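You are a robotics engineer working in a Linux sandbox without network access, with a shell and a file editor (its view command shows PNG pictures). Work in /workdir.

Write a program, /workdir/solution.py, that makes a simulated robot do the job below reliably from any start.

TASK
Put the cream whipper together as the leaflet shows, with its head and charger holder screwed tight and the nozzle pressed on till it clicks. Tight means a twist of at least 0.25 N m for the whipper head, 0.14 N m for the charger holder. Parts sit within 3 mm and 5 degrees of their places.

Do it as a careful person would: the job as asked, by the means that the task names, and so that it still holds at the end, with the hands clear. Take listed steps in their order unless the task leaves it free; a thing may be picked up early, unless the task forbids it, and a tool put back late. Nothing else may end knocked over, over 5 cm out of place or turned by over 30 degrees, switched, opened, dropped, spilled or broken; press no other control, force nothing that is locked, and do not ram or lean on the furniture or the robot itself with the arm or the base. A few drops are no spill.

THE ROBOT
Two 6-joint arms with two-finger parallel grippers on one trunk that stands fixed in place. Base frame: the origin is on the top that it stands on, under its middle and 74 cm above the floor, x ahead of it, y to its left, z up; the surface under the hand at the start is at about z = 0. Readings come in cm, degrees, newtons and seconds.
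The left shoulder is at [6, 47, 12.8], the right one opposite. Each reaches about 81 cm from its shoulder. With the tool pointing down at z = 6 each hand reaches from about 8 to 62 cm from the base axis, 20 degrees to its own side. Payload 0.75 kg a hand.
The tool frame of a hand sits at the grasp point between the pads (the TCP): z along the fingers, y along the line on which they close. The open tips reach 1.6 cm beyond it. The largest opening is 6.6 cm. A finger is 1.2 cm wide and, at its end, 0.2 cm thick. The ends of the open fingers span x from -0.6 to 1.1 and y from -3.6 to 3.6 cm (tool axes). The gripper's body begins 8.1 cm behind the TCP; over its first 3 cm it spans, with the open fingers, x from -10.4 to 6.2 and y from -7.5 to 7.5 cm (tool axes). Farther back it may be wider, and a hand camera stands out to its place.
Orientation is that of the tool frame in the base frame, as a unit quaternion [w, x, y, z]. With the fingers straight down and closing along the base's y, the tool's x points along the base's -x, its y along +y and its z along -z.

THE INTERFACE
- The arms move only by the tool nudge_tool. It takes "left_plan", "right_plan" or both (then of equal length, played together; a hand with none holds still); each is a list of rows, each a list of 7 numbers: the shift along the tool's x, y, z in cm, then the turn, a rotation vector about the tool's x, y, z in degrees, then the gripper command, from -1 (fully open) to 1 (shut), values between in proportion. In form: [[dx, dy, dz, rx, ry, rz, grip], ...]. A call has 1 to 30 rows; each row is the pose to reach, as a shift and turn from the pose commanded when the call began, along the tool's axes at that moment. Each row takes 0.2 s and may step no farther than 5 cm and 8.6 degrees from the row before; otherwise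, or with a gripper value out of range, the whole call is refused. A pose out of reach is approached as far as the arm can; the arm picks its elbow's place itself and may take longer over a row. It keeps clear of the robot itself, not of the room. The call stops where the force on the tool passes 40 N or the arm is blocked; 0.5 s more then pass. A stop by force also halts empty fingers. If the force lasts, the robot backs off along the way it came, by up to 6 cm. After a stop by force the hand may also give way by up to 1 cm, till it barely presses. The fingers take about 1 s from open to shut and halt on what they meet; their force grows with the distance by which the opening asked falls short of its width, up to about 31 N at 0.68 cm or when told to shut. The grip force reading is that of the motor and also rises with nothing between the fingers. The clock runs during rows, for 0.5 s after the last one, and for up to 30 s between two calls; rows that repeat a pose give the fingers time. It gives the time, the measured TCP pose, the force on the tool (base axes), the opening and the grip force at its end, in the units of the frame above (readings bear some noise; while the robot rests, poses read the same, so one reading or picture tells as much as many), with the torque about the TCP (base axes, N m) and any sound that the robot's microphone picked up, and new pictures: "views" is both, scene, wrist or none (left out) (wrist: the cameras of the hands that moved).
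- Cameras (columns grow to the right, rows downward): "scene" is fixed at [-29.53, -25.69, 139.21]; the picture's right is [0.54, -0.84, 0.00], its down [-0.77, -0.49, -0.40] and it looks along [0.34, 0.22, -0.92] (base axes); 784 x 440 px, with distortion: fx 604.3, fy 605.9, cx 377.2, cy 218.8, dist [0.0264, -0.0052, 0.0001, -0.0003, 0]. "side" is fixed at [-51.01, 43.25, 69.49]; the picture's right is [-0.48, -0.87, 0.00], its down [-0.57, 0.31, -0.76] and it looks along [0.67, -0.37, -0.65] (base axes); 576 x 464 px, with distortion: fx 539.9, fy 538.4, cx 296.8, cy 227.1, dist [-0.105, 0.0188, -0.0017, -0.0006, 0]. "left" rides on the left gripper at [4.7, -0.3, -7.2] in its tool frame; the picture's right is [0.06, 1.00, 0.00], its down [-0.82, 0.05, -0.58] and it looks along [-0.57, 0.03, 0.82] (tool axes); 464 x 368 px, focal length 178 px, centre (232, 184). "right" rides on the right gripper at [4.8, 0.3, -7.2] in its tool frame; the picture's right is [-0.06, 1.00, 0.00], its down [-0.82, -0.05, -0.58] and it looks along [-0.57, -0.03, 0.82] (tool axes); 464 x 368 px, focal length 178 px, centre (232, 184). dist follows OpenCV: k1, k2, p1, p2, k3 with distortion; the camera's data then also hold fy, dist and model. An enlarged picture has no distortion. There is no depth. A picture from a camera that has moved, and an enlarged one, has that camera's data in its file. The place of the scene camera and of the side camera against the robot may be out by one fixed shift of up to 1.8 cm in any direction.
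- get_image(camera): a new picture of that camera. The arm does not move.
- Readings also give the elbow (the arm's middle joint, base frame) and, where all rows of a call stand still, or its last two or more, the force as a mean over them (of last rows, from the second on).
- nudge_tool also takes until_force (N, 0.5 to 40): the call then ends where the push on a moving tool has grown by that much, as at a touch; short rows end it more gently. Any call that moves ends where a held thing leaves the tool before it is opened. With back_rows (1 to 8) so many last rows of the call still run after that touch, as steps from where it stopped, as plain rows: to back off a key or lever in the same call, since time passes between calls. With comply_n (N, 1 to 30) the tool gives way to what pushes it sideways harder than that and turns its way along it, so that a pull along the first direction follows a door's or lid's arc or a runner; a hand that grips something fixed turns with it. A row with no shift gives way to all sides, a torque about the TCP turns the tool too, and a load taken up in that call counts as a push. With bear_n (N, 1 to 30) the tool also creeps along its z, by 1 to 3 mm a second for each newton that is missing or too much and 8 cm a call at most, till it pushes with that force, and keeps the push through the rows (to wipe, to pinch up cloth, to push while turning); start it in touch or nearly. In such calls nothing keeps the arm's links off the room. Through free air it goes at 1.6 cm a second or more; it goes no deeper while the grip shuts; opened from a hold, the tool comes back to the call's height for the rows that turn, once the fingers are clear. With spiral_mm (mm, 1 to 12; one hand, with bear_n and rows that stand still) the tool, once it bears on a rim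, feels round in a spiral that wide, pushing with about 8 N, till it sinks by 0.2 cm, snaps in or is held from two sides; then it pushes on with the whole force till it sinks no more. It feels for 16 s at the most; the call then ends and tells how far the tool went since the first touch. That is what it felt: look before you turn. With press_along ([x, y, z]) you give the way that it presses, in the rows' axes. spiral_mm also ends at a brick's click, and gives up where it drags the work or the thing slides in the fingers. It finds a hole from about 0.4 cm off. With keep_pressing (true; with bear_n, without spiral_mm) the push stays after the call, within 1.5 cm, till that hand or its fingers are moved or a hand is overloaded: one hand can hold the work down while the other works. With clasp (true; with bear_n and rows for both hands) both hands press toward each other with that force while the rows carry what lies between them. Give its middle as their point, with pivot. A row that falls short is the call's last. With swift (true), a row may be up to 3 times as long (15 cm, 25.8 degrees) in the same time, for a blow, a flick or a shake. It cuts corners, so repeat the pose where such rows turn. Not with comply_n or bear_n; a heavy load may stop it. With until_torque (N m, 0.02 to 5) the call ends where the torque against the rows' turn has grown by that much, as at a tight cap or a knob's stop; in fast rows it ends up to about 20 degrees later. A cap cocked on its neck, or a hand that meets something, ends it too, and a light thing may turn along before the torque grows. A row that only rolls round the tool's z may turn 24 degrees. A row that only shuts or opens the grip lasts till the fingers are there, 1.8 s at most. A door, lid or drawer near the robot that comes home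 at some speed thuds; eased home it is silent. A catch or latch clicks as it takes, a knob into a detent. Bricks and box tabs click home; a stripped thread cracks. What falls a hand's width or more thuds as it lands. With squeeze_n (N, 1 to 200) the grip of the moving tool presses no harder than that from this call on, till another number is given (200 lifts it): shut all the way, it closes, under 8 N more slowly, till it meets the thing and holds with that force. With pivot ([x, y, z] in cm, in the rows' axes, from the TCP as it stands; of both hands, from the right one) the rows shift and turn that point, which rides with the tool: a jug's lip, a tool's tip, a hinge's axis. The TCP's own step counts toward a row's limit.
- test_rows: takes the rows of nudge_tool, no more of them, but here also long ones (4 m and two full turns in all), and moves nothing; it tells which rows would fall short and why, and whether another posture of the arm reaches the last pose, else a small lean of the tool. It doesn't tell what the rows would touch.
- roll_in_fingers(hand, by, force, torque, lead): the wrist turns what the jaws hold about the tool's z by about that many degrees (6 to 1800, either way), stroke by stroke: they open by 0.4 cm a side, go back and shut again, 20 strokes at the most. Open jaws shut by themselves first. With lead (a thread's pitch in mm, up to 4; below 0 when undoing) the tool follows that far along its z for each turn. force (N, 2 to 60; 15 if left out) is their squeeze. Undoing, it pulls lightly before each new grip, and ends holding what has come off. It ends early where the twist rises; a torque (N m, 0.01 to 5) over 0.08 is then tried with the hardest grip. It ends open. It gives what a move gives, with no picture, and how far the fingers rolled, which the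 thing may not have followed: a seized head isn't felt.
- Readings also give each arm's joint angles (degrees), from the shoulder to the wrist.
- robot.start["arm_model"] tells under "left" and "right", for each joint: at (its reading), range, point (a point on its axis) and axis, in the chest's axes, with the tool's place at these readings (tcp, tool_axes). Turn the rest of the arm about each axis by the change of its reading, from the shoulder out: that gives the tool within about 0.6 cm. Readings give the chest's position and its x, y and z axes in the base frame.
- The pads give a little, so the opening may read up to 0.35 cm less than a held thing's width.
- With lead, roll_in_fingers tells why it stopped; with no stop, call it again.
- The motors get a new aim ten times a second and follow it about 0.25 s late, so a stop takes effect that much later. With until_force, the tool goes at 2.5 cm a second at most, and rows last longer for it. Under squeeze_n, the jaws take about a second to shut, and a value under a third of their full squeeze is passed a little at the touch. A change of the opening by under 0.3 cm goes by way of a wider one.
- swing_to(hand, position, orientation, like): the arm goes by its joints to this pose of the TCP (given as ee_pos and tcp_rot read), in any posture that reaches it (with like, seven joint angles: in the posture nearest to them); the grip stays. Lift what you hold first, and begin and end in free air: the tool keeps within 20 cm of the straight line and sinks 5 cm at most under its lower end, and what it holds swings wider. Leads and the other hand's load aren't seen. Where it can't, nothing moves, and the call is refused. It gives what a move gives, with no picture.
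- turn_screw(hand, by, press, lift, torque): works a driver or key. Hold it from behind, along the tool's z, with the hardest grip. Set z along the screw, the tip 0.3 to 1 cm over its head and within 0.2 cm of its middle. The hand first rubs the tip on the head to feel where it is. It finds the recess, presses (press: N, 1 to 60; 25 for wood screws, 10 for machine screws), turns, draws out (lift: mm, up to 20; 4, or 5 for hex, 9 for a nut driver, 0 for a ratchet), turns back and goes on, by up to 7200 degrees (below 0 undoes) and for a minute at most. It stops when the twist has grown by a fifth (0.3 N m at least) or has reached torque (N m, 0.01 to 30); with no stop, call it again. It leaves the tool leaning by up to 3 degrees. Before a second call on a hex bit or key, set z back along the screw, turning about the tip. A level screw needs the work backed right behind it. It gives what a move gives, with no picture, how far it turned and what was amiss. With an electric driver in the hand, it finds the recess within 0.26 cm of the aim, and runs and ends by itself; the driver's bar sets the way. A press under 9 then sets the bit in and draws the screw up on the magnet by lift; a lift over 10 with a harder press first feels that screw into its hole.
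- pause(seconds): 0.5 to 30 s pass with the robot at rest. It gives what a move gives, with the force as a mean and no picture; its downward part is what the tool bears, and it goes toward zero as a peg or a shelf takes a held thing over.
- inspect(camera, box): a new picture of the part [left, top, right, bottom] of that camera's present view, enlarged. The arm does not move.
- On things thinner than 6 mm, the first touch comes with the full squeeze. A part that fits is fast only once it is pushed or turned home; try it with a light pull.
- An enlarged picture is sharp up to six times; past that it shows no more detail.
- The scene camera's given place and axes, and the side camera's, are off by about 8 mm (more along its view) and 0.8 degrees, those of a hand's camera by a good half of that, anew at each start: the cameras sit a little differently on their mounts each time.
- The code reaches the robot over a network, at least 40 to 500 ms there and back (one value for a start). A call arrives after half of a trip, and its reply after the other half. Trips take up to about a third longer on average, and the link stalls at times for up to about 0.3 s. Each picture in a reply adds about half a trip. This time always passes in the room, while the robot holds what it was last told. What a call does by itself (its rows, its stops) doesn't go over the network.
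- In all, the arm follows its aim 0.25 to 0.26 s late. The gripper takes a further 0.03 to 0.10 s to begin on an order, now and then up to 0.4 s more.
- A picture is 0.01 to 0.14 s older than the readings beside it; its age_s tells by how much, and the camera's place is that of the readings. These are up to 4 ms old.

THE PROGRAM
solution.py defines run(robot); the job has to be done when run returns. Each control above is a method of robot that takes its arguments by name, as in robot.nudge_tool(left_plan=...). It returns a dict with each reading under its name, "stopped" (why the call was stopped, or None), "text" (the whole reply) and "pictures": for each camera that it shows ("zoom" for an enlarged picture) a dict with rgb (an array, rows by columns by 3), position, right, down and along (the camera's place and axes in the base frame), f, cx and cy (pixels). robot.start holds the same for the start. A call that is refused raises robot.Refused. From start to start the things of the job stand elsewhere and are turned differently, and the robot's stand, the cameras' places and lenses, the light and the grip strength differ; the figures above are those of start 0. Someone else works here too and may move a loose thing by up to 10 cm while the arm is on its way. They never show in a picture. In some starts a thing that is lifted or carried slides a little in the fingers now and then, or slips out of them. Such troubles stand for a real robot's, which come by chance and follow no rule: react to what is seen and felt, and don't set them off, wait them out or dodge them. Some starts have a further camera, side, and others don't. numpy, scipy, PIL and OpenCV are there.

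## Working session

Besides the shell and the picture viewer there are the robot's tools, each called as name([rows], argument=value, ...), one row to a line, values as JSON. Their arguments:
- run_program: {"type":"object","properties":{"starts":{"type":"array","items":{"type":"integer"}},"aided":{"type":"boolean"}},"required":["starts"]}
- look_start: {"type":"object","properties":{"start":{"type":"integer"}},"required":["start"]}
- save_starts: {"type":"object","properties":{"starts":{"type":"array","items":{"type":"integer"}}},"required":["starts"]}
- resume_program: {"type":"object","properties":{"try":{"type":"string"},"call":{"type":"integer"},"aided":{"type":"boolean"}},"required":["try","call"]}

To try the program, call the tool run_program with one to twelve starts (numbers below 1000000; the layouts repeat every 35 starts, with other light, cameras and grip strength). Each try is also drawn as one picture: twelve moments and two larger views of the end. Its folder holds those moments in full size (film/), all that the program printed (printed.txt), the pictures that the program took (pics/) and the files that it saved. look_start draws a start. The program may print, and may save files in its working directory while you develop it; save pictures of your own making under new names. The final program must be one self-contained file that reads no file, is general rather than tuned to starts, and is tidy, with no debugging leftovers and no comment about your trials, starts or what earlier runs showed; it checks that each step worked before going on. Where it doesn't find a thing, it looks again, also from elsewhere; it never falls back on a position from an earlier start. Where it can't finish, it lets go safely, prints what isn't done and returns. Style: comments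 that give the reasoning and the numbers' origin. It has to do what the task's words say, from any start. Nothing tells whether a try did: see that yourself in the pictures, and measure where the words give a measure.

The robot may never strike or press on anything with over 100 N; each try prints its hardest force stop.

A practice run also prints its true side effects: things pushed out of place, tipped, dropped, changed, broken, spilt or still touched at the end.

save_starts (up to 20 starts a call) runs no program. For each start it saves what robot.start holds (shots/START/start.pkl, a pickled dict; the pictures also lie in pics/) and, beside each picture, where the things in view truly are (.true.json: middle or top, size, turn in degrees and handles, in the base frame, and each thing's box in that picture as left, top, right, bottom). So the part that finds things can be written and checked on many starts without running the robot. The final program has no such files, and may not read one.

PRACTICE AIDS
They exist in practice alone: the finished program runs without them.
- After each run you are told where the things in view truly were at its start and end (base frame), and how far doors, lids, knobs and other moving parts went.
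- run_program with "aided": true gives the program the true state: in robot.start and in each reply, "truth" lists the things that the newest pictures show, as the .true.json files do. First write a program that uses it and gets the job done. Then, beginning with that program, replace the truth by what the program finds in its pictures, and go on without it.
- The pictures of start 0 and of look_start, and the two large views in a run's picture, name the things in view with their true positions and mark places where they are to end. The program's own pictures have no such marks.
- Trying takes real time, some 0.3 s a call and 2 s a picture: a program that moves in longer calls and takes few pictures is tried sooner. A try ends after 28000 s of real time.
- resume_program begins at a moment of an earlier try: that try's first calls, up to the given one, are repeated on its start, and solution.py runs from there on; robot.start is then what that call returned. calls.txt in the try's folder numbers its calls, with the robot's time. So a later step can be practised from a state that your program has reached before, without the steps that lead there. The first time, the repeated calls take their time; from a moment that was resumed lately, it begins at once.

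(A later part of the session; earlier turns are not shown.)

```bash
cd /workdir; cat src/h_eyes.py src/g_find.py
```

```text
# ---------------------------------------------------------------- keeping track of the things

class Eyes:
    """Where everything is. Each picture checks the things in it, and looks for those that have gone missing."""

    def __init__(self, robot, survey, arms):
        self.robot, self.survey, self.arms = robot, survey, arms
        self.marks = {}  # the things whose place is known, with their landmarks
        self.built = {"bottle": 0.0}  # the parts of the whipper so far, with the heights of their feet
        self.upset = {}  # the things that were taken up or have gone missing, with their last poses
        self.leaflet = self.table = None
        pictures = robot.start["pictures"]
        self.fixed = [name for name in ("scene", "side") if name in pictures]
        for name in self.fixed:
            survey.add_camera(name, View(pictures[name]).given)
        for side, arm in arms.items():
            survey.add_camera(side, arm.reading.inv() @ View(pictures[side]).given)
        for side in arms:
            self.sight_fingers(self.view(side, pictures[side]))
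        self.overview(self.view("scene", pictures["scene"]))

    def pose(self, name):
        if name not in self.marks:
            raise Mishap(f"the {name} is not where it was")
        return self.survey.mark(self.marks[name])

    def things(self):
        return {name: self.pose(name) for name in self.marks}

    def expect(self, name, pose, spread=20.0, rise=0.003):
        """From now on the thing is taken to be at this pose, give or take spread sideways and rise in height."""
        self.marks[name] = self.survey.add_mark(pose, spread, rise)
        self.upset.pop(name, None)

    def forget(self, name):
        """The thing has to be found anew; if it is a part of the whipper, the whole whipper has."""
        for part in self.marks.keys() & (self.built if name in self.built else [name]):
            self.upset[part] = self.pose(part)
            del self.marks[part]

    def loosen(self):
        """The whipper may have been nudged."""
        for name in [name for name in self.showing() if name in self.marks]:
            self.expect(name, Pose((*self.pose(name).p[:2], self.built[name]), self.pose(name).R), 0.25)

    def add(self, name, pose):
        """A part has been put on the whipper."""
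        self.built[name] = pose.p[2]
        self.expect(name, pose, 0.15)
        for hidden in self.built.keys() - self.showing():
            self.marks.pop(hidden, None)

    def remove(self, name):
        """A part is not on the whipper after all."""
        del self.built[name]
        self.forget(name)
        for part in self.showing() if "bottle" in self.marks else ():
            if part not in self.marks:
                self.expect(part, self.pose(SEATS[part].on) @ Pose((*SEATS[part].at, SEATS[part].rest)), 0.15)

    def showing(self):
        """The whipper's parts but for the gasket under the head and the charger in the holder."""
        return [name for name in self.built if dict(gasket="head", charger="holder").get(name) not in self.built]

    @property
    def top(self):
        """The whipper's uppermost large part, by which it is found."""
        return [name for name in self.built if name in ("bottle", "gasket", "head")][-1]

    @property
    def next(self):
        return next((name for name in SEATS if name not in self.built), None)

    def lost(self):
        held = [arm.load for arm in self.arms.values()]
        return [name for name in SHAPES if name not in self.marks and name not in held
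                and (name not in self.built or name == self.top)]

    def solids(self, things):
        solids = [(HULLS[name], pose) for name, pose in things.items()] + [(hull, Pose()) for hull in FIXED]
        if "head" in things:
            solids.append((HULLS["lever"], things["head"]))
        return solids + ([(HULLS["leaflet"], self.leaflet.pose)] if self.leaflet else [])

    def obstacles(self, things):
        """What an arm keeps clear of: also the last place of a missing thing, as it may well still be there."""
        return self.solids({**without(self.upset, *[arm.load for arm in self.arms.values()]), **things})

    def view(self, camera, picture):
        view = View(picture)
        view.name, view.angles = camera, None
        if camera in self.arms:
            self.arms[camera].refine(view.given @ self.survey.mounts[camera].inv())
            view.angles = self.arms[camera].angles.copy()
        return self.dress(view)

    def dress(self, view):
        """The picture with its camera's pose as now estimated, and with what stands in its way."""
        view = copy.copy(view)
        view.pose, view.covers = self.survey.camera(view.name, view.angles), self.solids({})
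        for side, arm in self.arms.items():
            if side == view.name:
                view.covers += [(hull, arm.tool) for hull in finger_hulls(arm.width)]
            else:
                view.covers.append((Balls(arm.balls(arm.angles, arm.width) * (1, 1, 1, 0.85)), Pose()))
            if arm.load:
                view.covers.append((SHAPES[arm.load], arm.carried))
        return view

    def take(self, camera):
        return self.view(camera, self.robot.get_image(camera=camera)["pictures"][camera])

    def zoom(self, view, point):
        """An enlargement at about 14 pixels per cm around a point."""
        size = vec(view.w, view.h) * view.scale(point) / 14
        corner = np.clip(view.pixels(point) - size / 2, 0, vec(view.w, view.h) - size)
        reply = self.robot.inspect(camera=view.name, box=[int(v) for v in (*corner, *(corner + size))])
        return self.view(view.name, reply["pictures"]["zoom"])

    def sight_fingers(self, view):
        arm = self.arms[view.name]
        view.covers = []
        found = fit(view, finger_edges(arm.width), arm.tool, [0.6] * 3 + [0.4] * 3, 1.3 * view.scale(arm.tool.p),
                    depths=np.arange(-2.1, 2.2, 0.3))
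        if found.merit > 0.3:
            self.survey.absorb({"fingers": found})

    def others(self, view, name):
        """The other things, as far as they could hide some of this one."""
        sight = unit(view.pose.p - self.pose(name).p) if name in self.marks else None
        return [(SHAPES[other], self.pose(other)) for other in self.marks if other != name and
                (sight is None or norm(np.cross(self.pose(other).p - self.pose(name).p, sight)) < 17)]

    def search(self, view, name):
        """Fits of a thing on any spot that no other thing takes up. A part that fell may also be in its seat."""
        family = self.built if name in self.built else [name]
        rest = {other: pose for other, pose in self.things().items() if other not in family}
        spots = SPOTS
        for solid, pose in self.solids(rest):
            spots = spots[solid.distance(pose.inv()(spots + 0.5 * UP)) > 0.6 * SHAPES[name].radius]
        spots = spots + self.built.get(name, 0) * UP
        if name in self.upset and name == self.next and SEATS[name].on in rest:
            spots = np.r_[spots, [seat_point(name, rest, SEATS[name].rest)]]
        others = [(SHAPES[other], rest[other]) for other in rest]
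        fits = standing(view, name, spots, others)
        if name in LYING and (name in self.upset or name in self.marks):
            fits += toppled(view, name, spots[spots[:, 2] == 0], others)
        # Upside down, the head passes for upright with a merit of up to 0.36.
        if name == "head" and name not in self.built and (name in self.upset or name in self.marks):
            fits += [] if any(found.merit > 0.45 for found in fits) else tumbled(view, spots[spots[:, 2] == 0], others)
        return sorted(fits, key=lambda found: -found.score)

    def confirm(self, view, name):
        """A fit of the thing near its known place, False if it should show there but doesn't, None if it is hidden."""
        pose, others = self.pose(name), self.others(view, name)
        shape, find = looks(name, pose), toppled if lies(pose) and name in LYING else standing
        outline = Outline(view, shape, pose, others)
        shown, doubt = len(outline) / outline.total, self.survey.doubt(view, pose(shape.middle), self.marks[name])
        if shown < 0.3 or find is toppled and not steep(view, pose.p):
            return None
        if doubt < 0.45 or fallen(pose) and name not in LYING:
            loose, reach = [doubt + 0.1] * 3 + [0.5, 0.5, 4], 3 * doubt * view.scale(pose.p) + 2
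            found = fit(view, shape, pose, loose, reach, others)
            if shape is HEAD and found.merit < 0.55:  # its rim fits however it is turned
                turned = fit(view, shape, best_yaw(view, shape, found.pose, 3, others), loose, reach, others)
                found = turned if turned.merit > found.merit + 0.05 else found
            if found.merit > 0.28 and found.shown > 0.3:
                return found
        else:
            around = np.arange(-3 * doubt, 3 * doubt + 0.5, 0.5)
            spots = grid(around, around) + (*pose(shape.middle)[:2], self.built.get(name, 0))
            found = max(find(view, name, spots, others, 2), key=lambda found: found.score, default=None)
            if found and sure(name, found):
                return found
        return False if shown > 0.7 else None

    def update(self, view):
        """Use a picture; returns the fits of the things seen in it."""
        answers = {name: self.confirm(view, name) for name in self.marks}
        seen = {name: found for name, found in answers.items() if found}
        odd = self.survey.absorb({self.marks[name]: found for name, found in seen.items()})
        view = self.dress(view)
        for name in SHAPES:
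            doubted = answers.get(name) is False or self.marks.get(name) in odd
            if doubted and name in seen and seen[name].merit < 0.55:
                del seen[name]
            if not (name in self.lost() or doubted and (name not in self.built or name == self.top)):
                continue
            fits = self.search(view, name)
            if fits and sure(name, fits[0]):
                seen[name] = fits[0]
                self.moved(name, fits[0])
            elif doubted and self.gone(view, name):
                print(f"the {name} has gone from its place")
                self.forget(name)
        if "gasket" in seen and "gasket" not in self.built and "gasket" in self.marks:
            found = right_way_up(seen["gasket"])
            if found is not seen["gasket"] and found.merit > 0.28:
                print("the gasket lies " + ("upside down" if upturned(found.pose) else "the right way up"))
                seen["gasket"] = found
                self.pin("gasket", found)
        return seen

    def gone(self, view, name):
        """Whether there is nothing but table where the thing should show."""
        shape, pose = SHAPES[name], self.pose(name)
        known = self.survey.doubt(view, pose(shape.middle), self.marks[name]) < 0.5
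        return known and np.nanmean(view.sample(view.tint("table"), pose(shape.colour[1])[None])) > 0.85

    def pin(self, name, found):
        """Let one sighting alone say where a thing is. That cancels the arm's flex in the posture it was taken in."""
        seen = found.outline.local[:, 2].mean() * UP  # its axis, at the height of the edges that show
        pose = resting(name, found.pose, self.built.get(name, 0))
        self.expect(name, pose.moved((found.pose(seen) - pose(seen)) * (1, 1, 0)))
        self.survey.absorb({self.marks[name]: found})

    def moved(self, name, found):
        if name not in self.built and found.pose.p[2] > 5:
            print(f"the {name} is in its seat")
            return self.add(name, Pose(seat_point(name, self.things(), SEATS[name].rest), spin(found.pose.yaw)))
        if name in self.marks and norm(found.pose.p - self.pose(name).p) > 1:
            print(f"the {name} has moved by {norm(found.pose.p - self.pose(name).p):.1f} cm")
        if fallen(found.pose):
            print(f"the {name} has fallen over")
        self.pin(name, found)
        for part in self.showing() if name in self.built else ():
            if part != name:
                at = SEATS[part].at if part in SEATS else MID
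                self.expect(part, self.pose(name) @ Pose((*at, self.built[part] - self.built[name])), 0.15)

    def overview(self, view):
        """Use a picture of a fixed camera, which also shows the leaflet and how far the table goes."""
        view.covers = [cover for cover in view.covers if cover[0] is not HULLS["leaflet"]]
        found = find_leaflet(view)
        if found and found.match > 0.6 and (not self.leaflet or found.merit * found.match > 0.8 * self.leaflet.merit * self.leaflet.match):
            self.leaflet = found
        if view.name == "scene":
            self.table = find_table(view)
        self.update(self.dress(view))

    def scan(self):
        """Look at the table with the fixed cameras, enlarging what might be a missing thing."""
        for camera in self.fixed:
            view = self.take(camera)
            self.overview(view)
            for name in self.lost():
                for found in self.search(view, name):
                    if name in self.lost() and found.match > 0.35:
                        self.update(self.zoom(view, found.pose(SHAPES[name].middle)))
            if self.leaflet and not self.lost():
                break

    def look(self, arm):
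        """Use a picture of a hand's camera: first for what it holds, then for what stands around."""
        view = self.take(arm.side)
        if arm.load:
            self.in_hand(arm, view)
        return self.update(self.dress(view))

    def sight(self, arm, name):
        """Look, and place a thing by this picture; returns its fit."""
        found = self.look(arm).get(name)
        if not found:
            self.forget(name)
            raise Mishap(f"the {name} does not show where it should")
        self.pin(name, found)
        return found

    def sight_flank(self, arm):
        """Place the bottle by its two sides, as the hand sees them that is about to grip it."""
        view, pose = self.take(arm.side), self.pose("bottle")
        found = fit(view, FLANK, pose, [0.5, 0.5, 0.02, 0.3, 0.3, 1], 1.5 * view.scale(pose(FLANK.middle)), depths=(-1, -0.5, 0, 0.5, 1))
        if found.merit < 0.3 or self.survey.absorb({self.marks["bottle"]: found}):
            self.forget("bottle")
            raise Mishap("the bottle does not show where it should")
        self.pin("bottle", found)
        return found

    def gasket_axis(self, arm):
        """The gasket's axis in the neck, fitted without taking it to be upright. It points toward the low side."""
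        view, pose = self.sight(arm, "gasket").view, self.pose("gasket")
        fits = [fit(view, GASKET_TOP, pose.moved(0.02 * norm(tilt) * UP, tilt), [0.15, 0.15, 0.3, 5, 5, 0.1], 0.3 * view.scale(pose.p))
                for tilt in (np.zeros(3), *hoops((8, 0), n=4))]
        return max(fits, key=lambda found: found.merit).pose.axis

    def in_hand(self, arm, view, fresh=False):
        """Measure how the load sits; fresh: it has just been gripped and still stands on the table.

        One picture can't tell a shift across the fingers from a slide along them. But a part that still stands has not
        slid, and later it can only slide. The pads keep it centred and square between them all along.
        """
        name, hold, close = arm.load, arm.hold, copy.copy(view)
        shape = FALLEN_HEAD if name == "head" and crosswise(hold) else SHAPES[name].plain()
        close.pose, close.covers = self.survey.mount(arm.side), [(hull, Pose()) for hull in finger_hulls(arm.width)]
        if arm.width < 0.5 * GRIPS[name].width:
            raise Mishap(f"the {name} has slipped out of the fingers")
        loose = [0.12, 0.005, 0.25 if lies(arm.carried) else 0.03, 0.03, 0.3] if fresh else [0.02, 0.005, 0.25, 0.03, 0.6]
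        found = fit(close, shape, hold, loose + [0.03 if shape.round else 2], 0.2 * close.scale(hold(shape.middle)),
                    origin=hold.inv()(PAD), axes=between(-UP, hold.axis))
        slid = not fresh and found.all_round < 0.3 and slid_in_hand(close, shape, hold)
        if slid and slid.all_round > max(0.33, 1.6 * found.all_round):
            print(f"the {name} has slid by {slid.pose.inv()(PAD)[2] - hold.inv()(PAD)[2]:.1f} cm and swivelled by "
                  f"{angle_between(slid.pose.axis, hold.axis):.0f} degrees in the fingers")
            found = slid
        arm.hold = found.pose
        if arm.firm and found.merit < 0.22 and not fresh:
            arm.firm = False
            raise Mishap(f"the {name} does not show in the fingers as it should")
        return found


# ---------------------------------------------------------------- finding things in a picture

SPOTS = grid(np.arange(-22, 48, 0.5), np.arange(-50, 50, 0.5))


def in_sight(view, spots, offset):
    """The spots over which the picture shows the point at an offset, unhidden."""
    spots = spots[view.inside(view.pixels(spots + offset)) & ((spots - view.pose.p) @ view.pose.axis > 1)]
    for solid, pose in view.covers:
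        spots = spots[~solid.hides(pose.inv()(spots + offset), pose.inv()(view.pose.p))]
    return spots


def standing(view, name, spots, others=(), count=3):
    """Fits of a thing standing on the likeliest of the spots; match tells how well its colour is there."""
    shape, fits = SHAPES[name], []
    spots = in_sight(view, spots[colour_match(view, shape, spots) > 0.2], shape.middle)
    match = colour_match(view, shape, spots)
    for i in peaks(spots, match, 2.0, 0.5 * match.max(initial=0), count):
        pose, reach = Pose(spots[i]), 0.6 * view.scale(spots[i] + shape.middle) + 1
        if not shape.round:
            pose = best_yaw(view, shape, pose, reach, others)
        fits.append(fit(view, shape, pose, [0.6, 0.6, 0.15, 0.5, 0.5, 8], reach, others))
        fits[-1].match = match[i]
    return fits


def steep(view, points):
    """Whether a view looks down on these points by over 50 degrees. In a flatter one, lying looks much like standing."""
    return unit(view.pose.p - points)[..., 2] > 0.77


def toppled(view, name, spots, others=(), count=2):
    """Fits of a part lying on the likeliest of the spots, in any direction and either way round."""
    height, _, shape = LYING[name]
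    flat, end, side = copy.copy(shape), shape.height / 2 + 0.9, 1.5 * shape.radius + 0.3
    flat.colour = (shape.colour[0], box(np.linspace(-0.33, 0.33, 5) * shape.height, (-0.4 * height, 0.4 * height), (height,)),
                   np.r_[box((-end, end), (-0.5, 0.5), (height,)), box((-end / 2, 0, end / 2), (-side, side), (height,))])
    tinted = view.sample(view.tint(shape.colour[0]), (spots + height * UP)[:, None])[:, 0] > 0.4
    spots, directions = in_sight(view, spots[tinted & steep(view, spots)], height * UP), range(0, 180, 15)
    matches = np.array([colour_match(view, flat, spots, direction) for direction in directions])
    match, fits = matches.max(0), []
    for i in peaks(spots, match, 3.0, max(0.2, 0.5 * match.max(initial=0)), count):
        doubt, ways = max(0.6, shape.radius - 0.8), []
        reach = doubt * view.scale(spots[i]) + 1
        for direction in directions[matches[:, i].argmax()] + vec(0, 180):
            pose = max((lying(name, spots[i], direction + off) for off in range(-28, 29, 4)),
                       key=lambda pose: rough_merit(view, shape, pose, reach, others))
            ways.append(fit(view, shape, pose, [doubt, doubt, 0.05, 0.3, 0.3, 8], reach, others))
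        fits.append(max(ways, key=lambda found: found.merit))
        fits[-1].match = match[i]
    return fits


def tumbled(view, spots, others=(), count=2):
    """Fits of the head on the likeliest of the spots, as far as another attitude suits it better than the upright one."""
    shape, lever, fits = FALLEN_HEAD, LEVER[0](box((-0.2, 0.2), (0.2, 0.7, 1.2), (-0.2, 0.2))), []
    spots = in_sight(view, spots[colour_match(view, shape, spots) > 0.45], shape.middle)
    match = colour_match(view, shape, spots)

    def credit(found):  # its rim looks much the same from either end, but the black lever tells which is which
        points = found.pose(lever[~shape.hides(lever, found.pose.inv()(view.pose.p))])
        dark = np.nan_to_num(view.sample(view.tint("dark"), points[:, None]), nan=0.5)
        return found.merit + 0.04 * (dark - 0.5).sum()

    for i in peaks(spots, match, 3.0, 0, count):
        reach, ways = 1.1 * view.scale(spots[i]), []
        for tilt, down, _ in ATTITUDES:
            for quarter in np.arange(0, 360, 15).reshape(4, -1):
                poses = [resting("head", Pose(spots[i], spin(yaw) @ pitch(tilt) @ spin(-down)) @ Pose(-shape.middle)) for yaw in quarter]
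                pose = max(poses, key=lambda pose: rough_merit(view, shape, pose, reach, others, reach / 3.3))
                ways.append(fit(view, shape, pose, [1, 1, 0.1, 2, 2, 8], reach, others))
        fits.append(max(ways, key=credit))
        fits[-1].match = match[i]
    return [found for found in fits if fallen(found.pose)]


def sure(name, found):
    """Whether a find counts. Fallen parts have more look-alikes, and their ends need 6 pixels a cm to tell."""
    if fallen(found.pose):
        return found.score > (0.36 if name == "head" else 0.42) and found.view.scale(found.pose.p) > 6
    return found.score > SURE[name]


def right_way_up(found):
    """A close fit of the gasket, turned over if need be: its top is evenly bright, but its underside has a dark step.

    Across the ring the brightness varies by up to 0.13 in the one case and by at least 0.33 in the other.
    """
    view, middle = found.view, found.pose(GASKET.middle)
    if view.scale(middle) < 9 or found.shown < 0.5:
        return found
    ring = middle + hoops(*[(r, 0.55) for r in np.linspace(1.75, 2.15, 5)], n=24).reshape(5, -1, 3)
    blue = view.sample(view.rgb[..., 2].astype(np.float32), ring)
    if (np.nanmedian(1 - blue.min(0) / np.maximum(blue.max(0), 1)) > 0.23) == upturned(found.pose):
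        return found
    over = found.pose @ Pose(GASKET.height * UP, pitch(180))
    return fit(view, GASKET, over, [0.3, 0.3, 0.1, 0.5, 0.5, 4], 0.4 * view.scale(middle))


def rough_merit(view, shape, pose, reach, others, spacing=2.5):
    outline = Outline(view, shape, pose, others, spacing)
    return outline.best_shift(reach, np.clip(reach / 6, 0.8, 2.5))[1] if len(outline) > 8 else 0


def best_yaw(view, shape, pose, reach, others=()):
    return max((Pose(pose.p, spin(yaw)) for yaw in range(0, 360, 12)), key=lambda pose: rough_merit(view, shape, pose, reach, others))


def slid_in_hand(view, shape, hold):
    """The best fit of a held part that may have slid down between the pads and swivelled there (tool frame)."""
    guesses = [Pose(PAD, pitch(swivel)) @ Pose(-PAD) @ hold @ Pose(-slide * UP)
               for slide in np.arange(0, shape.height - hold.inv()(PAD)[2] + 0.1, 0.45) for swivel in range(-24, 25, 12)]
    fits = [fit(view, shape, pose, [0.1, 0.005, 0.25, 0.03, 5, 0.03 if shape.round else 4], 0.3 * view.scale(pose(shape.middle)),
                origin=pose.inv()(PAD), axes=between(-UP, pose.axis)) for pose in guesses]
    return max(fits, key=lambda found: found.all_round, default=None)


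def find_leaflet(view):
    """It stands beyond the parts, facing the robot, or behind the post, facing the same way as the robot."""
    best, pose = 0, None
    for yaw in (*range(-117, -60, 3), *range(63, 120, 3)):
        spots = grid(np.arange(28, 56) if yaw < 0 else np.arange(-36, -10), np.arange(-28, 29))
        match = colour_match(view, LEAFLET, spots, yaw)
        if match.max() > best:
            best, pose = match.max(), Pose(spots[match.argmax()], spin(yaw))
    if pose is None:
        return None
    found = fit(view, LEAFLET, pose, [1, 1, 0.1, 0.2, 0.2, 3], 1.5 * view.scale(pose.p))
    found.match = best
    return found


def find_table(view):
    """The table as a solid: the convex hull of all that has its colour, apart from specks."""
    bare = view.sample(view.tint("table"), SPOTS[:, None]).reshape(len(np.unique(SPOTS[:, 0])), -1) > 0.5
    labels, _ = ndimage.label(ndimage.binary_opening(bare, np.ones((5, 5))))
    areas = np.bincount(labels.ravel())
    spots = SPOTS[((labels > 0) & (areas[labels] > 0.2 * areas[1:].max(initial=0))).ravel()]
    return Hull(np.r_[spots - 50 * UP, spots + 50 * UP]) if len(spots) > 2000 else None
```

```bash
cd /workdir; cat src/c_parts.py src/f_arm.py; cat exp/dev.py dt.sh; tail -20 runs/035_start52/printed.txt
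```

```text
# ---------------------------------------------------------------- the things (cm; measured in enlarged pictures)

MID = (0, 0)
ALL = (-1, 99)
HEAD_TOP, INLET_TOP, STEM_TOP = 2.9, 4.4, 4.13
INLET, STEM = (1.37, 0), (-1.76, 0)


def hoops(*sizes, n=8):
    """Points on level circles (radius, height)."""
    a = np.linspace(0, 2 * np.pi, n, endpoint=False)
    return np.concatenate([np.c_[r * np.cos(a), r * np.sin(a), z + 0 * a] for r, z in sizes])


def halo(r, top, foot=0.0):
    """Points round an upright cylinder's outline for a camera toward +x: before its foot, beside it, past its top."""
    return np.array([p for p in hoops((r, foot)) if p[0] > -0.01] + [p for p in hoops((r, top)) if p[0] < 0.01]
                    + [(0, s * r, foot + f * (top - foot)) for s in (-1, 1) for f in (0.33, 0.67)])


def box(*ranges):
    return np.stack(np.meshgrid(*ranges), -1).reshape(-1, 3).astype(float)


def edges(corners, cue):
    """The sides of a flat polygon, given counterclockwise, as lines."""
    corners = [vec(*c) for c in corners]
    normal = np.cross(corners[1] - corners[0], corners[2] - corners[1])
    return [(a, b, unit(np.cross(b - a, normal)), cue) for a, b in zip(corners, corners[1:] + corners[:1])]


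LEVER = Pose((-1.0, 2.85, 3.85), turn([17, 0, 0])), vec(0.58, 1.45, 0.16)
SQUARE = np.array([(-1, -1, 1), (1, -1, 1), (1, 1, 1), (-1, 1, 1)])

BOTTLE = Shape([(MID, [(0, 0), (3.12, 0), (3.12, 0.95), (3.05, 1.0), (3.05, 9.7), (2.93, 10.25), (2.35, 11.6),
                       (2.35, 13.4), (2.14, 13.4), (2.14, 2), (0, 2)], ANY, (5, 11))],
               [(MID, 2.14, 13.4, LIGHTER), (MID, 2.34, 13.4, DARKER), (MID, 3.12, 0.02, LIGHTER), (MID, 3.05, 1.01, DARKER)],
               colour=("steel", hoops((1.3, 13.4), (2, 2.5), (2, 6), (1.8, 9.5), n=6), halo(3.8, 13.4, 2)))
FLANK = Shape([(MID, BOTTLE.solids[0][1], ANY, (1, 10))])  # all that a camera beside the bottle sees of it
GASKET = Shape([(MID, [(1.62, 0), (1.85, 0), (2.05, 0.4), (2.05, 0.66), (2.35, 0.66), (2.35, 1.06), (2.3, 1.1),
                       (1.57, 1.1), (1.62, 0)], FROM_BLUE, (0.6, 1.2))],
               [(MID, 1.62, 0.02, TO_BLUE)],
               colour=("blue", hoops((1.95, 1.1), n=12), np.r_[halo(2.9, 1.1, 0.4), hoops((0.5, 0.5), n=6)]))
GASKET_TOP = Shape([(MID, [(0, 0), *GASKET.solids[0][1][1:-2], (0, 1.1)], FROM_BLUE, (0.6, 1.2))],
                   [(MID, 1.57, 1.1, LIGHTER)])  # in the neck, the hole is too dark to show its lower edge
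HEAD = Shape([(MID, [(0, 0), (2.9, 0), (2.92, HEAD_TOP - 0.16), (2.78, HEAD_TOP), (0, HEAD_TOP)], ANY, ALL),
              (INLET, [(0, 2), (1.04, 2), (1.04, INLET_TOP - 0.1), (0.95, INLET_TOP), (0.7, INLET_TOP),
                       (0.48, INLET_TOP - 0.3), (0.48, 3), (0, 3)], None, ALL),
              (STEM, [(0, 2), (0.43, 2), (0.43, STEM_TOP - 0.15), (0.3, STEM_TOP), (0, STEM_TOP)], None, ALL)],
             [(MID, 2.78, HEAD_TOP, DARKER), (INLET, 0.7, INLET_TOP, LIGHTER), (INLET, 0.95, INLET_TOP, DARKER),
              (INLET, 1.04, 2.98, LIGHTER), (STEM, 0.3, STEM_TOP, DARKER), (STEM, 0.43, 2.98, LIGHTER)],
             edges(LEVER[0](SQUARE * LEVER[1]), LIGHTER), [LEVER],
             colour=("pale", hoops((1.2, HEAD_TOP), (2.4, HEAD_TOP), n=10), halo(3.5, HEAD_TOP)))
# Fallen over, the head also shows its hollow, and it mirrors the lamps or the table.
FALLEN_HEAD = Shape([(MID, [(2.55, 0), *HEAD.solids[0][1][1:], (0, 2), (2.55, 2), (2.55, 0)], ANY, ALL),
                     *[(c[:2], profile, ANY, (HEAD_TOP + 0.2, 99)) for c, profile, _, _ in HEAD.solids[1:]]],
                    [(MID, 2.55, 0, ANY), (MID, 2.85, HEAD_TOP, ANY), (INLET, 0.5, INLET_TOP - 0.3, LIGHTER)],
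                    HEAD.lines, HEAD.blocks, colour=("metal", hoops((0.8, 2.7), (1.8, 2.7)), halo(4.3, 4.5)))
CHARGER = Shape([(MID, [(0, 0), (0.4, 0), (0.4, 0.9), (0.87, 1.9), (0.87, 5.6), (0.8, 5.94), (0.62, 6.22), (0.34, 6.41),
                        (0, 6.48)], LIGHTER, ALL)],
                colour=("gold", hoops((0.45, 2), (0.45, 3.7), (0.45, 5.4), n=4), halo(1.4, 6, 1.5)))
HOLDER = Shape([(MID, [(0, 0), (1.44, 0), (1.44, 6.69), (0.95, 7.2), (0, 7.2)], LIGHTER, ALL)],
               [(MID, 0.93, 7.2, DARKER)],
               colour=("dark", hoops((0.9, 0.3), (0.9, 2.5), (0.9, 4.5), (1.0, 6.6), n=4), halo(2.0, 7)))
NOZZLE = Shape([(MID, [(0, 0), (0.87, 0), (0.79, 1.0), (0.77, 2), (0.77, 2.1), (0, 2.1)], FROM_GREY, (-1, 2)),
                (MID, [(0, 1.9), (0.77, 1.9), (0.77, 2), (0.74, 3.0), (0.46, 4.28), (0.43, 4.4), (0.27, 4.4), (0.27, 3), (0, 3)],
                 FROM_WHITE, (2, 4.3))],
               [(MID, 0.27, 4.4, LIGHTER), (MID, 0.43, 4.4, DARKER)],
               colour=("pale", hoops((0.4, 2.2), (0.4, 3.2), (0.4, 4.2), n=4), halo(1.5, 3.8)))
BLOCK = Shape([(MID, [(0, 0), (2.5, 0), (2.5, 3.2), (0, 3.2)], None, ALL)], [(MID, 1.0, 3.2, LIGHTER)],
              edges(SQUARE * (3, 2.5, 3.2), ANY),
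              colour=("wood", hoops((1.6, 3.2), (2.2, 3.2)), halo(4.2, 3.2)))


def on_board(*rows):
    """Points of the leaflet's slanted board from (across, up) in cm; it faces -y."""
    return np.array([(u, -9.65 + 0.48 * v, 0.88 * v) for u, v in rows])


LEAFLET = Shape([], lines=edges(on_board((-21, 0), (21, 0), (21, 30), (-21, 30)), FROM_WHITE),
                colour=("paper", on_board(*[(u, 1) for u in range(-20, 21, 4)], *[(u, v) for u in (-20, 20) for v in (3, 8, 13, 18)]),
                        on_board(*[(u, -1.3) for u in range(-20, 21, 4)], *[(u, v) for u in (-22.5, 22.5) for v in (0, 1, 2, 8, 12)])))
LEAFLET.middle, LEAFLET.radius, LEAFLET.height = vec(0, -2.5, 13), 22.0, 26.5

# The most telling things come first, so that a search can leave out the places that they take up.
SHAPES = dict(gasket=GASKET, block=BLOCK, charger=CHARGER, bottle=BOTTLE, holder=HOLDER, head=HEAD, nozzle=NOZZLE)
# The score from which a find counts: between the worst of the thing itself and the best of look-alikes.
SURE = dict(gasket=0.3, block=0.38, charger=0.24, bottle=0.2, holder=0.34, head=0.17, nozzle=0.22)

# What an arm has to keep clear of, as convex solids.
HULLS = dict(leaflet=Hull(np.r_[box((-21, 21), (-9.7, 9.7), (0,)), box((-21, 21), (4, 6), (26.5,))]),
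             gasket=Hull(hoops((2.4, 0), (2.4, 1.1), n=12)), block=Hull(box((-3, 3), (-2.5, 2.5), (0, 3.2))),
             charger=Hull(hoops((1, 0), (1, 6.5))), holder=Hull(hoops((1.5, 0), (1.5, 7.2))),
             bottle=Hull(hoops((3.2, 0), (3.2, 10), (2.4, 13.4), n=12)), head=Hull(hoops((3, 0), (3, 3), (2.3, 4.4), n=12)),
             lever=Hull(LEVER[0](box((-1, 1), (-1, 1), (-1, 1)) * LEVER[1])), nozzle=Hull(hoops((0.9, 0), (0.6, 4.4))))
# The robot's own fixed parts: the trunk's foot, pole and head, and each arm's plate, turret and box.
FIXED = [Hull(hoops((4.9, 0), (4.9, 4), (3.7, 10), n=12)),
         Hull(np.r_[hoops((3.3, 10)) + (-1, 0, 0), hoops((3.3, 54)) + (-15.5, 0, 0)]),
         Hull(np.r_[box((-18, -12), (-3, 3), (54,)), box((-16, -7), (-5, 5), (62, 69))]),
         *[Hull(points + (6, y, 0)) for y in (-47, 47)
           for points in (hoops((11, 0), (11, 2)), hoops((7, 0), (7, 16)), box((-21, -7), (-5, 5), (0, 5)))]]

# Tool frame, y counted from a finger's inner face; triangulated from hand pictures at four openings.
TIP, TIP_X = 1.6, 0.33  # the tips end 1.6 cm beyond the TCP; their middle lies a little toward the hand camera
PAD = vec(TIP_X, 0, TIP - 0.2)  # the fingers toe in, so they pinch just behind their ends
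FINGER_EDGES = [((0.79, 0.243, 1.39), (1.28, 1.152, -0.82), (1, 0.5, 0.4)),
                ((0.82, -0.01, 1.58), (-0.05, -0.01, 1.585), (0, -1, 1)),
                ((-0.263, 0.0, 1.4), (-2.01, 0.497, -2.955), (-1, -1, 0.3))]
FINGER_HULL = [(0.95, -0.1, 1.75), (-0.3, -0.1, 1.75), (0.95, 0.35, 1.75), (1.75, 0.55, -2.5), (1.85, 2.2, -2.5),
               (2.7, 1.0, -5), (2.7, 3.2, -5), (-2.85, 0.55, -5.4), (2.7, 4.2, -8), (-3.5, 4.2, -8), (-3.5, 0.8, -8)]


def on_finger(points, opening, side):
    return (np.array(points, float) + (0, opening / 2, 0)) * (1, side, 1)


def finger_edges(opening):
    """The fingers as a shape; fitting it tells how the hand camera sits on the hand."""
    shape = Shape([], lines=[(on_finger(a, opening, s), on_finger(b, opening, s), vec(*out) * (1, s, 1), LIGHTER)
                             for a, b, out in FINGER_EDGES for s in (-1, 1)])
    shape.radius, shape.middle = opening / 2 + 1, vec(0, 0, 0.5)
    return shape


def finger_hulls(opening):
    return [Hull(on_finger(FINGER_HULL, opening, side)) for side in (-1, 1)]


# How a part is held: the height above its foot at which the pads pinch it, how far the tips reach past that, the
# opening that then reads, and the greatest height at which it is still safe after a slide.
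Grip = namedtuple("Grip", "height depth width limit")
GRIPS = dict(bottle=Grip(12.3, 0.2, 4.6, 13.0), gasket=Grip(0.88, 0.43, 4.57, 1.05), head=Grip(1.0, 0.2, 5.73, 2.2),
             charger=Grip(3.8, 0.2, 1.59, 5.4), holder=Grip(4.9, 0.2, 2.74, 6.4), nozzle=Grip(2.2, 0.2, 1.37, 3.0))
# Where it goes, in the leaflet's order: on which part and where on that; the heights of its foot above that part's
# where it passes over everything and where it comes to rest; how much higher it may seem to stop, which is less than if
# it had met a rim; and how far aside it must be to let the hand camera see the seat.
Seat = namedtuple("Seat", "on at over rest slack aside")
SEATS = dict(gasket=Seat("bottle", MID, 13.4, 12.8, 0.8, 4.2), head=Seat("bottle", MID, 13.9, 12.8, 0.4, 4.4),
             charger=Seat("head", INLET, 4.5, 3.0, 0.7, 2.0), holder=Seat("head", INLET, 9.5, 3.8, 0.4, 2.5),
             nozzle=Seat("head", STEM, 4.5, 3.6, 0.4, 2.0))
# The threads: cm a turn, degrees from resting to seated, N m a degree from there on, and by how much the twist should
# grow, at best and at the least. That is more than the 0.25 and 0.14 N m asked for, as a reading scatters by 0.02.
Thread = namedtuple("Thread", "lead travel slope aim enough")
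THREADS = dict(head=Thread(0.3, 1080, 0.065, 0.34, 0.29), holder=Thread(0.2, 1070, 0.02, 0.22, 0.18))


# The tall parts topple if they fall: the height of their middle when they lie, the degrees by which the top dips,
# and how they then look.
Lying = namedtuple("Lying", "height dip shape")
LYING = dict(bottle=Lying(3.1, 0, BOTTLE.bare(ANY, "metal")), charger=Lying(0.87, 0, CHARGER.bare(FROM_GOLD, "gold")),
             holder=Lying(1.44, 0, HOLDER.bare(LIGHTER, "dark")), nozzle=Lying(0.78, 2.5, NOZZLE.bare(FROM_WHITE, "pale")))
# How the head can come to rest, worked out from its corners: the tilt of its axis, the bearing in its own frame of the
# side that is down, and the height of its foot's middle.
ATTITUDES = np.array([(0, 0, 0), (90, 47, 2.9), (90, 160, 2.9), (116, 36, 3.83), (121, 175, 3.91), (147, -110, 3.95),
                      (173, -153, 4.33)])


def lies(pose):
    return abs(pose.axis[2]) < 0.4


def upturned(pose):
    return pose.axis[2] <= -0.4


def fallen(pose):
    return lies(pose) or upturned(pose)


def looks(name, pose):
    """The shape by which a part is known in this pose."""
    if name == "head" and fallen(pose):
        return FALLEN_HEAD
    return LYING[name].shape if name in LYING and lies(pose) else SHAPES[name]


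def lying(name, spot, direction):
    """The pose of a toppled part with its middle over a spot and its top toward a direction."""
    height, dip, shape = LYING[name]
    return Pose((*spot[:2], height), spin(direction) @ pitch(90 + dip)) @ Pose(-shape.middle)


def resting(name, pose, z=0.0):
    """The nearest pose in which a part can rest: lying, upside down, or upright with its foot at height z."""
    if lies(pose) and name in LYING:
        return lying(name, pose(SHAPES[name].middle), bearing(pose.axis))
    if fallen(pose) and name == "head":
        return Pose((*pose.p[:2], np.interp(angle_between(pose.axis, UP), ATTITUDES[:, 0], ATTITUDES[:, 2])), pose.R)
    if upturned(pose):
        return Pose((*pose.p[:2], SHAPES[name].height), pitch(180))
    return Pose((*pose.p[:2], z), spin(pose.yaw))


def seat_point(name, things, z):
    return things[SEATS[name].on]((*SEATS[name].at, z))


# ---------------------------------------------------------------- moving an arm

OPEN = 6.6
# Friction holds a joint until its aim leads by this much (degrees); measured by creeping each joint to and fro.
PLAY = vec(0.17, 0.55, 0.35, 0.15, 0.17, 0.15)
STIFFNESS = vec(0.75, 3.0, 4.0, 0.17, 0.65, 0.18)  # N m per degree, from force readings against the joints' lag
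SWEEP = vec(1.2, 1.0, 0.85, 0.4, 0.4, 0.25)  # the most that any bit of the arm moves, in cm per degree of each joint
PARK = vec(0, -19, 91, 0, 109, 0)  # drawn in, pointing ahead, hand down and above everything on the table
READY = vec(0, -19, 91, 0, -35, 0)  # the same with the wrist bent up, as it is for a grip from the side

# The arm as balls (x, y, z, radius), laid over pictures of it: a finger, the hand's rails, camera, motor and wrist.
FINGER_BALLS = np.array([(0.33, 0.15, 1.2, 0.65), (0.1, 0.45, 0, 1.0), (-0.1, 0.9, -1.6, 1.5), (0, 1.5, -3.6, 2.2),
                         (-0.2, 2.2, -6.3, 2.8)])
HAND_BALLS = np.array([*[(x, y, -9.9, 2.1) for x in (-1.9, 1.5) for y in (-5.9, -2, 2, 5.9)],
                       (4.9, 0, -8.4, 1.9), (3.8, 0, -11, 1.8), (-5.2, 0, -11.3, 2.6), (-9, -1.1, -12, 3.3),
                       (-9, 1.1, -12, 3.3), (0, 0, -13.5, 3.3), (0, 0, -17.5, 3.8)])
FOREARM_BALLS = np.array([(0, 5), (0.17, 5), (0.35, 3.8), (0.53, 3.8), (0.7, 4.5), (0.87, 5.5), (1, 5.5)])  # share, radius
UPPER_BALLS = np.array([(0.2, 3.5), (0.4, 3), (0.6, 3), (0.8, 3.5), (1, 5.5)])


class Mishap(Exception):
    """Something did not go as it should; the job takes stock and tries again."""


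def line(start, end, step=3.0, degrees=7.0):
    """Poses along the straight way, without the start."""
    shift, rotation = end.p - start.p, turn_of(end.R @ start.R.T)
    n = int(max(1, np.ceil(norm(shift) / step), np.ceil(norm(rotation) / degrees)))
    return [start.moved(shift * i / n, rotation * i / n) for i in range(1, n + 1)]


def backed(tool, distance):
    return tool @ Pose((0, 0, -distance))


def home(angles):
    """The rest posture with the wrist bent the same way."""
    return PARK if angles[4] > 0 else READY


def bent(angles, like):
    """Whether the wrist is bent the same way, and enough so that its two rolls can be told apart."""
    return angles[4] * np.sign(like[4]) > 12


class Arm:
    """Takes true tool poses and commands ahead of them by each joint's play and sag, which it learns as it goes."""

    def __init__(self, robot, side, survey):
        self.robot, self.side, self.survey = robot, side, survey
        self.signs = vec(-1, 1, 1, -1, 1, -1) if side == "left" else np.ones(6)
        self.read(robot.start)
        self.aim = self.angles.copy()  # the joint angles last commanded; rows are given from their pose
        self.sag = np.zeros(6)
        self.grip = 1 - 2 * min(self.width, OPEN) / OPEN
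        self.load = self.hold = None  # the name of what it carries, and that thing's pose in the tool frame
< truncated lines 256-338 >
...+ self.steps((a + b) / 2, b)

    def send(self, aims, **options):
        """Command these joint angles, in as many rows and calls as their limits need. False: a stop asked for came."""
        steps = [step for a, b in zip([self.aim, *aims], aims) for step in self.steps(a, b)]
        while steps:
            start, rows = links(self.side, self.aim)[2].inv(), []
            while steps and len(rows) < 30:
                move = start @ links(self.side, steps[0])[2]
                if norm(turn_of(move.R)) > 170:  # a rotation vector can't tell more than half a turn
                    break
                rows.append([*move.p.tolist(), *turn_of(move.R).tolist(), float(self.grip)])
                self.aim = steps.pop(0)
            if not self.call("nudge_tool", **{self.side + "_plan": rows}, **options):
                return False
            if "out of reach" in self.reply["text"] or np.abs(self.aim - self.angles).max() > 12:
                self.leap(self.angles)  # so that the robot's aim is known again
                raise Mishap(f"the {self.side} arm did not follow")
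        return True

    def follow(self, path, push=None, rest=0, touching=False, **options):
        """Go through these joint readings; push is a force (N, base axes) to exert on whatever is there."""
        if path is None:
            raise Mishap(f"a pose is out of the {self.side} arm's reach")
        before = last = self.angles
        lead, aims = np.zeros(6), []
        for a in path:
            moving = np.abs(a - last) > 0.07
            lead, last = np.where(moving, PLAY * np.sign(a - last), lead), np.where(moving, a, last)
            aims.append(a + lead + self.sag + self.yielding(a, push))
        done = self.send(aims + aims[-1:] * rest, **options)
        if done and push is None and not touching:
            lag = self.aim - self.angles
            told = np.where(lead != 0, lag - lead, np.clip(self.sag, lag - PLAY, lag + PLAY))
            # Each landing scatters by 0.1 degrees, so after a short move only a part of the miss is sag.
            self.sag += np.clip(0.45 + norm(self.angles - before) / 40, 0, 1) * np.clip(told - self.sag, -1.5, 1.5)
        return done

    def yielding(self, a, force):
        """By how much the joints give under a force at the tool."""
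        if force is None:
            return np.zeros(6)
        points, axes = hinges(self.side, a)
        return np.cross(axes, links(self.side, a)[2].p - points) @ force / 100 / STIFFNESS

    def go(self, pose, step=2.0, within=None, **options):
        """Straight to a pose, step cm a row; with within (cm), correct until the readings say that it is that near."""
        self.follow(self.solve(line(self.tool, pose, step)), **options)
        for _ in range(7 if within else 0):
            before = self.miss(pose)
            if before < within:
                return
            self.follow(self.solve([pose]))
            if self.miss(pose) > max(1.2, 0.8 * before):
                break
        if within and self.miss(pose) > max(within, 0.5):  # friction alone leaves less
            raise Mishap(f"something holds the {self.side} hand back")

    def miss(self, pose):
        off = pose.inv() @ self.tool
        return max(norm(off.p), 0.15 * norm(turn_of(off.R)))

    def swing(self, stops):
        """By the joints from stop to stop, easing in and out so that no corner is cut and a load isn't jolted."""
        path, last = [], self.angles
        for stop in stops:
            n = int(max(norm((stop - last) * SWEEP) / (2.2 if self.load else 3), np.abs(stop - last).max() / 6)) + 2
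            path += [last + (stop - last) * (1 - np.cos(np.pi * i / n)) / 2 for i in range(1, n + 1)]
            last = stop
        self.follow(path, rest=1)

    def relax(self):
        """Aim at where the tool is, so that it no longer presses."""
        self.follow([self.angles], touching=True)

    def back_off(self):
        """Draw the fingers back from between things, as far as the arm can."""
        for pose in [backed(self.tool, d) for d in (6, 5, 4, 3)] + [self.tool.moved(d * UP) for d in (5, 3, 1)]:
            if self.solve(line(self.tool, pose, 1.5)):
                return self.go(pose, step=1.5)

    def pause(self):
        self.call("pause", seconds=0.5)
        return self

    def open(self, width=OPEN):
        self.grip, self.load = 1 - 2 * min(width, OPEN) / OPEN, None
        self.send([self.aim])

    def shut(self):
        self.grip = 1
        self.send([self.aim] * 2)


class Room:
    """The solids that one arm has to keep clear of, and ways between them."""

    def __init__(self, arm, solids):
        self.arm, self.solids = arm, [(solid, pose.inv()) for solid, pose in solids]

    def body(self, angles, opening, loaded):
        balls = self.arm.balls(angles, opening)[:-5]
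        if loaded:
            shape, place = SHAPES[self.arm.load], self.arm.survey.tool(self.arm.side, angles) @ self.arm.hold
            skin = hoops(*[(shape.radius, z) for z in np.linspace(0, shape.height, int(shape.height / 2) + 2)])
            balls = np.r_[balls, np.c_[place(skin), np.full(len(skin), 0.4)]]
        return balls

    def measure(self, path, opening, loaded=False):
        """For each posture the least distance (cm) to any solid, and the heights of all balls' undersides."""
        balls = np.array([self.body(a, opening, loaded) for a in path])
        gaps = [(solid.distance(into(balls[..., :3])) - balls[..., 3]).min(1) for solid, into in self.solids]
        return np.min(gaps, 0), balls[..., 2] - balls[..., 3]

    def gap(self, path, opening):
        """The least distance along a path; -1 if it is None or takes more than the fingers within 0.7 cm of the table."""
        if path is None:
            return -1.0
        gaps, bottoms = self.measure(path, opening)
        return gaps.min() if bottoms[:, 10:].min() > 0.7 else -1.0

    def route(self, goal):
        """Joint stops from where the arm is to the goal: the shortest way by a few higher and drawn-in postures."""
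        arm, loaded, rest = self.arm, self.arm.load is not None, home(goal)
        nodes = [arm.angles, goal]
        for a in nodes[:2]:
            tool = arm.survey.tool(arm.side, a)
            for pose in (tool.moved(7 * UP), tool.moved(15 * UP), backed(tool, 10)):
                nodes += arm.solve([pose], a) or []
            nodes += [rest + (a[0], 0, 0, 0, 0, roll) for roll in (a[5], 0)]
            nodes += [a + (0, -lift, 0, 0, lift * (rest is PARK), 0) for lift in (12, 25)]
        nodes += [rest + (a[0], 0, 0, 0, 0, b[5]) for a, b in ((arm.angles, goal), (goal, arm.angles))]
        nodes = nodes[:2] + [a for a in nodes[2:] if (a > LOWEST).all() and (a < HIGHEST).all() and bent(a, rest)]
        ends, bottoms = self.measure(nodes[:2], arm.width, loaded)
        floor = min(15, bottoms.min()) - 1  # 14 cm is above anything that someone may have put in the way

        def free(a, b, margin, growth):  # less than the margin will do near an end that is itself closer
            path = np.linspace(a, b, int(norm((b - a) * SWEEP) / 1.5) + 3)
            gaps, bottoms = self.measure(path, arm.width, loaded)
            need = ends - 0.3 + growth * np.linalg.norm((path[:, None] - nodes[:2]) * SWEEP, axis=2)
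            return bottoms.min() > floor and (gaps > np.minimum(margin, need.min(1))).all()

        for wanted in ((2, 0.15), (2, 0), (1.2, 0), (0.6, 0)):  # 2 cm covers sag and trailing with room to spare
            queue, reached = [(0.0, [0])], set()
            while queue:
                length, way = heapq.heappop(queue)
                if way[-1] in reached or len(way) > 1 and not free(nodes[way[-2]], nodes[way[-1]], *wanted):
                    continue
                if way[-1] == 1:
                    return [nodes[i] for i in way[1:]]
                reached.add(way[-1])
                for i in set(range(len(nodes))) - reached:
                    heapq.heappush(queue, (length + 5 + norm((nodes[i] - nodes[way[-1]]) * SWEEP), way + [i]))
        raise Mishap(f"the {arm.side} arm has no free way")


# ================= development wrapper (not part of the final program)
import pickle, time, traceback, builtins
np.set_printoptions(precision=2, suppress=True, linewidth=170)
_N={'whipper bottle':'bottle','whipper gasket':'gasket','whipper head':'head','gas charger':'charger','charger holder':'holder','whipper nozzle':'nozzle','charger block':'block'}
_LOG=[]; _TXT=[]; _T={}; _ST={'t':0}
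def dbg(*a): _TXT.append('%3d %4.0f '%(len(_LOG)-1,_ST['t'])+' '.join(str(x) for x in a))
def print(*a): dbg('PRINT',*a); builtins.print('%d:'%(len(_LOG)-1),*a)
def _tp(t):
    R=spin(t['yaw']); p=vec(*t['centre'][:2],t['foot_top_z'][0])
    return Pose(p-R@vec(0,.65,0) if 'head' in t['name'] else p,R)
def _pack(r):
    r=dict(r); r['pictures']={k:dict(p,rgb=cv2.imencode('.png',p['rgb'])[1]) for k,p in (r.get('pictures') or {}).items()}; return r
_W={}; _J=[]
def _watch(r):
    """log true slides in the hand and things that move by themselves"""
    if not _J or not hasattr(_J[0],'arms'): return
    for t in r.get('truth',[]):
        n=_N.get(t['name'],t['name']); c=vec(*t['centre']); key='w'
        for h,a in _J[0].arms.items():
            if a.load==n:
                b=copy.copy(a); b.read(r); c=b.tool.inv()(c); key=h
        o=_W.get(n)
        if o and o[0]==key and norm(c-o[1])>(.22 if key!='w' else 1.4 if n=='head' else .45) or o and key=='w' and abs(t['tilt']-o[2])>2:
            dbg('  TRUE',n,'in '+key if key!='w' else 'at %s'%c,'moved',c-o[1],'tilt',t['tilt'])
        elif o and o[0]==key: continue
        _W[n]=(key,c,t['tilt'])
_ji=Job.__init__
def _ji2(self,*a): _J[:]=[self]; _ji(self,*a)
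Job.__init__=_ji2
class _Spy:
    def __init__(s,robot): s._r=robot; s.start=robot.start; s.Refused=robot.Refused; s._note('start',{},robot.start)
    def _note(s,n,k,r):
        _LOG.append((n,k,_pack(r))); _ST['t']=r.get('time',_ST['t'])
        if r.get('pictures'): _T.clear(); _T.update({_N[t['name']]:t for t in r.get('truth',[]) if t['name'] in _N})
        x=[l for l in r['text'].split('\n') if l.startswith(('heard','stopped'))]
        if x: dbg('REPLY',x)
        if 'out of reach' in r['text']: dbg('REPLY out of reach')
        if 'time' in r: _watch(r)
    def __getattr__(s,n):
        def f(**k):
            r=getattr(s._r,n)(**k); s._note(n,k,r); return r
        return f
def _trace(cls,name,after=None):
    f=getattr(cls,name)
    def g(self,*a,**k):
        if not after: dbg('>>',name,*[getattr(x,'side',x if isinstance(x,(str,int,float,np.ndarray)) else '%s %s lean %.0f cost %.1f'%(x.name,x.arm.side,angle_between(x.tool.axis,-UP),x.cost) if isinstance(x,Fetch) else '') for x in a])
        r=f(self,*a,**k)
        if after: after(self,r,*a)
        return r
    setattr(cls,name,g)
def _err(E,n):
    if n not in _T or n not in E.marks: return ''
    t=_tp(_T[n]); return '%s'%(E.pose(n).p-t.p)[:2]+('y%.0f'%wrap(E.pose(n).yaw-t.yaw) if n=='head' else '')+(' TILT%d'%_T[n]['tilt'] if _T[n]['tilt']>1 else '')
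def _upd(E,seen,view): dbg('  view',view.name,' '.join('%s:%.2f%s'%(n[:3],f.merit,_err(E,n)) for n,f in seen.items()),'LOST %s'%E.lost() if E.lost() else '')
def _sig(E,f,arm,n): dbg('  sight',n,'%.2f'%f.merit,_err(E,n),'fit-mark',f.pose.p-E.pose(n).p,'tilt %.1f'%angle_between(f.pose.axis,UP),'true z',_T[n]['foot_top_z'] if n in _T else '')
def _inh(E,f,arm,view,*x):
    n=arm.load; P=arm.tool@arm.hold; t=_T.get(n)
    dbg('  hand',n,'%.2f/%.2f'%(f.merit,f.all_round),'pinch',arm.hold(GRIPS[n].height*UP),'axis',arm.hold.axis,'w',arm.width,*(('err',P(SHAPES[n].middle+(vec(0,.65,0) if n=='head' else 0))-t['centre'],'tilt %.1f/%d'%(angle_between(P.axis,UP),t['tilt'])) if t else ()))
for _n in 'take_stock seek choose_site pick put stow mount settle press steady release screw stroke regroup'.split(): _trace(Job,_n)
_trace(Eyes,'gasket_axis',lambda E,r,a:dbg('  lean %.1f'%angle_between(r,UP),'true',_T['gasket']['tilt'] if 'gasket' in _T else '')); _trace(Eyes,'sight_flank',lambda E,f,arm:_sig(E,f,arm,'bottle')); _trace(Eyes,'update',_upd); _trace(Eyes,'sight',_sig); _trace(Eyes,'in_hand',_inh)
_trace(Job,'take_stock',lambda J,r:[dbg('  cal',h,J.eyes.survey[h,'joints'],J.eyes.survey[h,'foot'],J.eyes.survey[h]) for h in SHOULDER])
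class _Pk(pickle.Pickler):
    def persistent_id(s,o):
        if isinstance(o,_Spy): return 'ROBOT'
        if isinstance(o,type) and globals().get(o.__name__) is o: return o.__name__
        for k,v in SHAPES.items():
            if o is v: return 'SHAPES[%r]'%k
        if o is LEAFLET: return 'LEAFLET'
class _Up(pickle.Unpickler):
    def persistent_load(s,i): return s.robot if i=='ROBOT' else eval(i)
_adv=Job.advance
def _adv2(self):
    if not _ST.get('replay'):
        lf=self.eyes.leaflet
        if lf: lf.view=lf.outline=None
        for a in self.arms.values(): a.reply=dict(a.reply,pictures={})
        _Pk(open('ck%03d.pkl'%(len(_LOG)-1+_ST.get('base',0)),'wb')).dump(self)
    dbg('ADVANCE',self.undone()[0]); _adv(self)
Job.advance=_adv2
_CK=None
def _resume(self,robot):
    u=_Up(__import__('io').BytesIO(__import__('base64').b64decode(_CK))); u.robot=robot; o=u.load(); self.__dict__.update(o.__dict__); _J[:]=[self]
    self.__dict__.setdefault('flaws',[]); self.plan.__dict__.setdefault('useless',[]); S=self.eyes.survey; S.__dict__.setdefault('attitudes',{k:np.eye(3) for k in S.index if isinstance(k,int)})
_run=run
def run(robot):
    t=time.process_time()
    if _CK: Job.__init__=_resume
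    try: _run(_Spy(robot))
    except BaseException:
        print(traceback.format_exc()[-900:])
    finally:
        builtins.print('cpu %.0f calls %d time %.0f'%(time.process_time()-t,len(_LOG),_ST['t']))
        if not _ST.get('replay'): pickle.dump(_LOG,open('log.pkl','wb')); open('dev.txt','w').write('\n'.join(_TXT)+'\n')
#!/bin/bash
# dt.sh run [from [to]] : condensed dev trace
awk -v a=${2:-0} -v b=${3:-99999} '$1+0>=a && $1+0<=b' runs/$1*/dev.txt | grep -v "   view\|  cal " | cut -c1-${W:-175}
77: the gasket sits askew by 7 degrees
116: the left arm stopped (stopped in row 7 (left hand): the held thing left the tool; the commanded pose is now the measured one)
117: a pose is out of the left arm's reach
118: a pose is out of the left arm's reach
163: the head is nowhere to be seen
209: the head is nowhere to be seen
255: the head is nowhere to be seen
301: the head is nowhere to be seen
347: the head is nowhere to be seen
393: the head is nowhere to be seen
439: the head is nowhere to be seen
485: the head is nowhere to be seen
531: the head is nowhere to be seen
577: the head is nowhere to be seen
623: the head is nowhere to be seen
669: the head is nowhere to be seen
715: the head is nowhere to be seen
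760: the head is nowhere to be seen
770: not done: head on, head tight, charger in, holder on, holder tight, nozzle home
cpu 631 calls 771 time 2353
```

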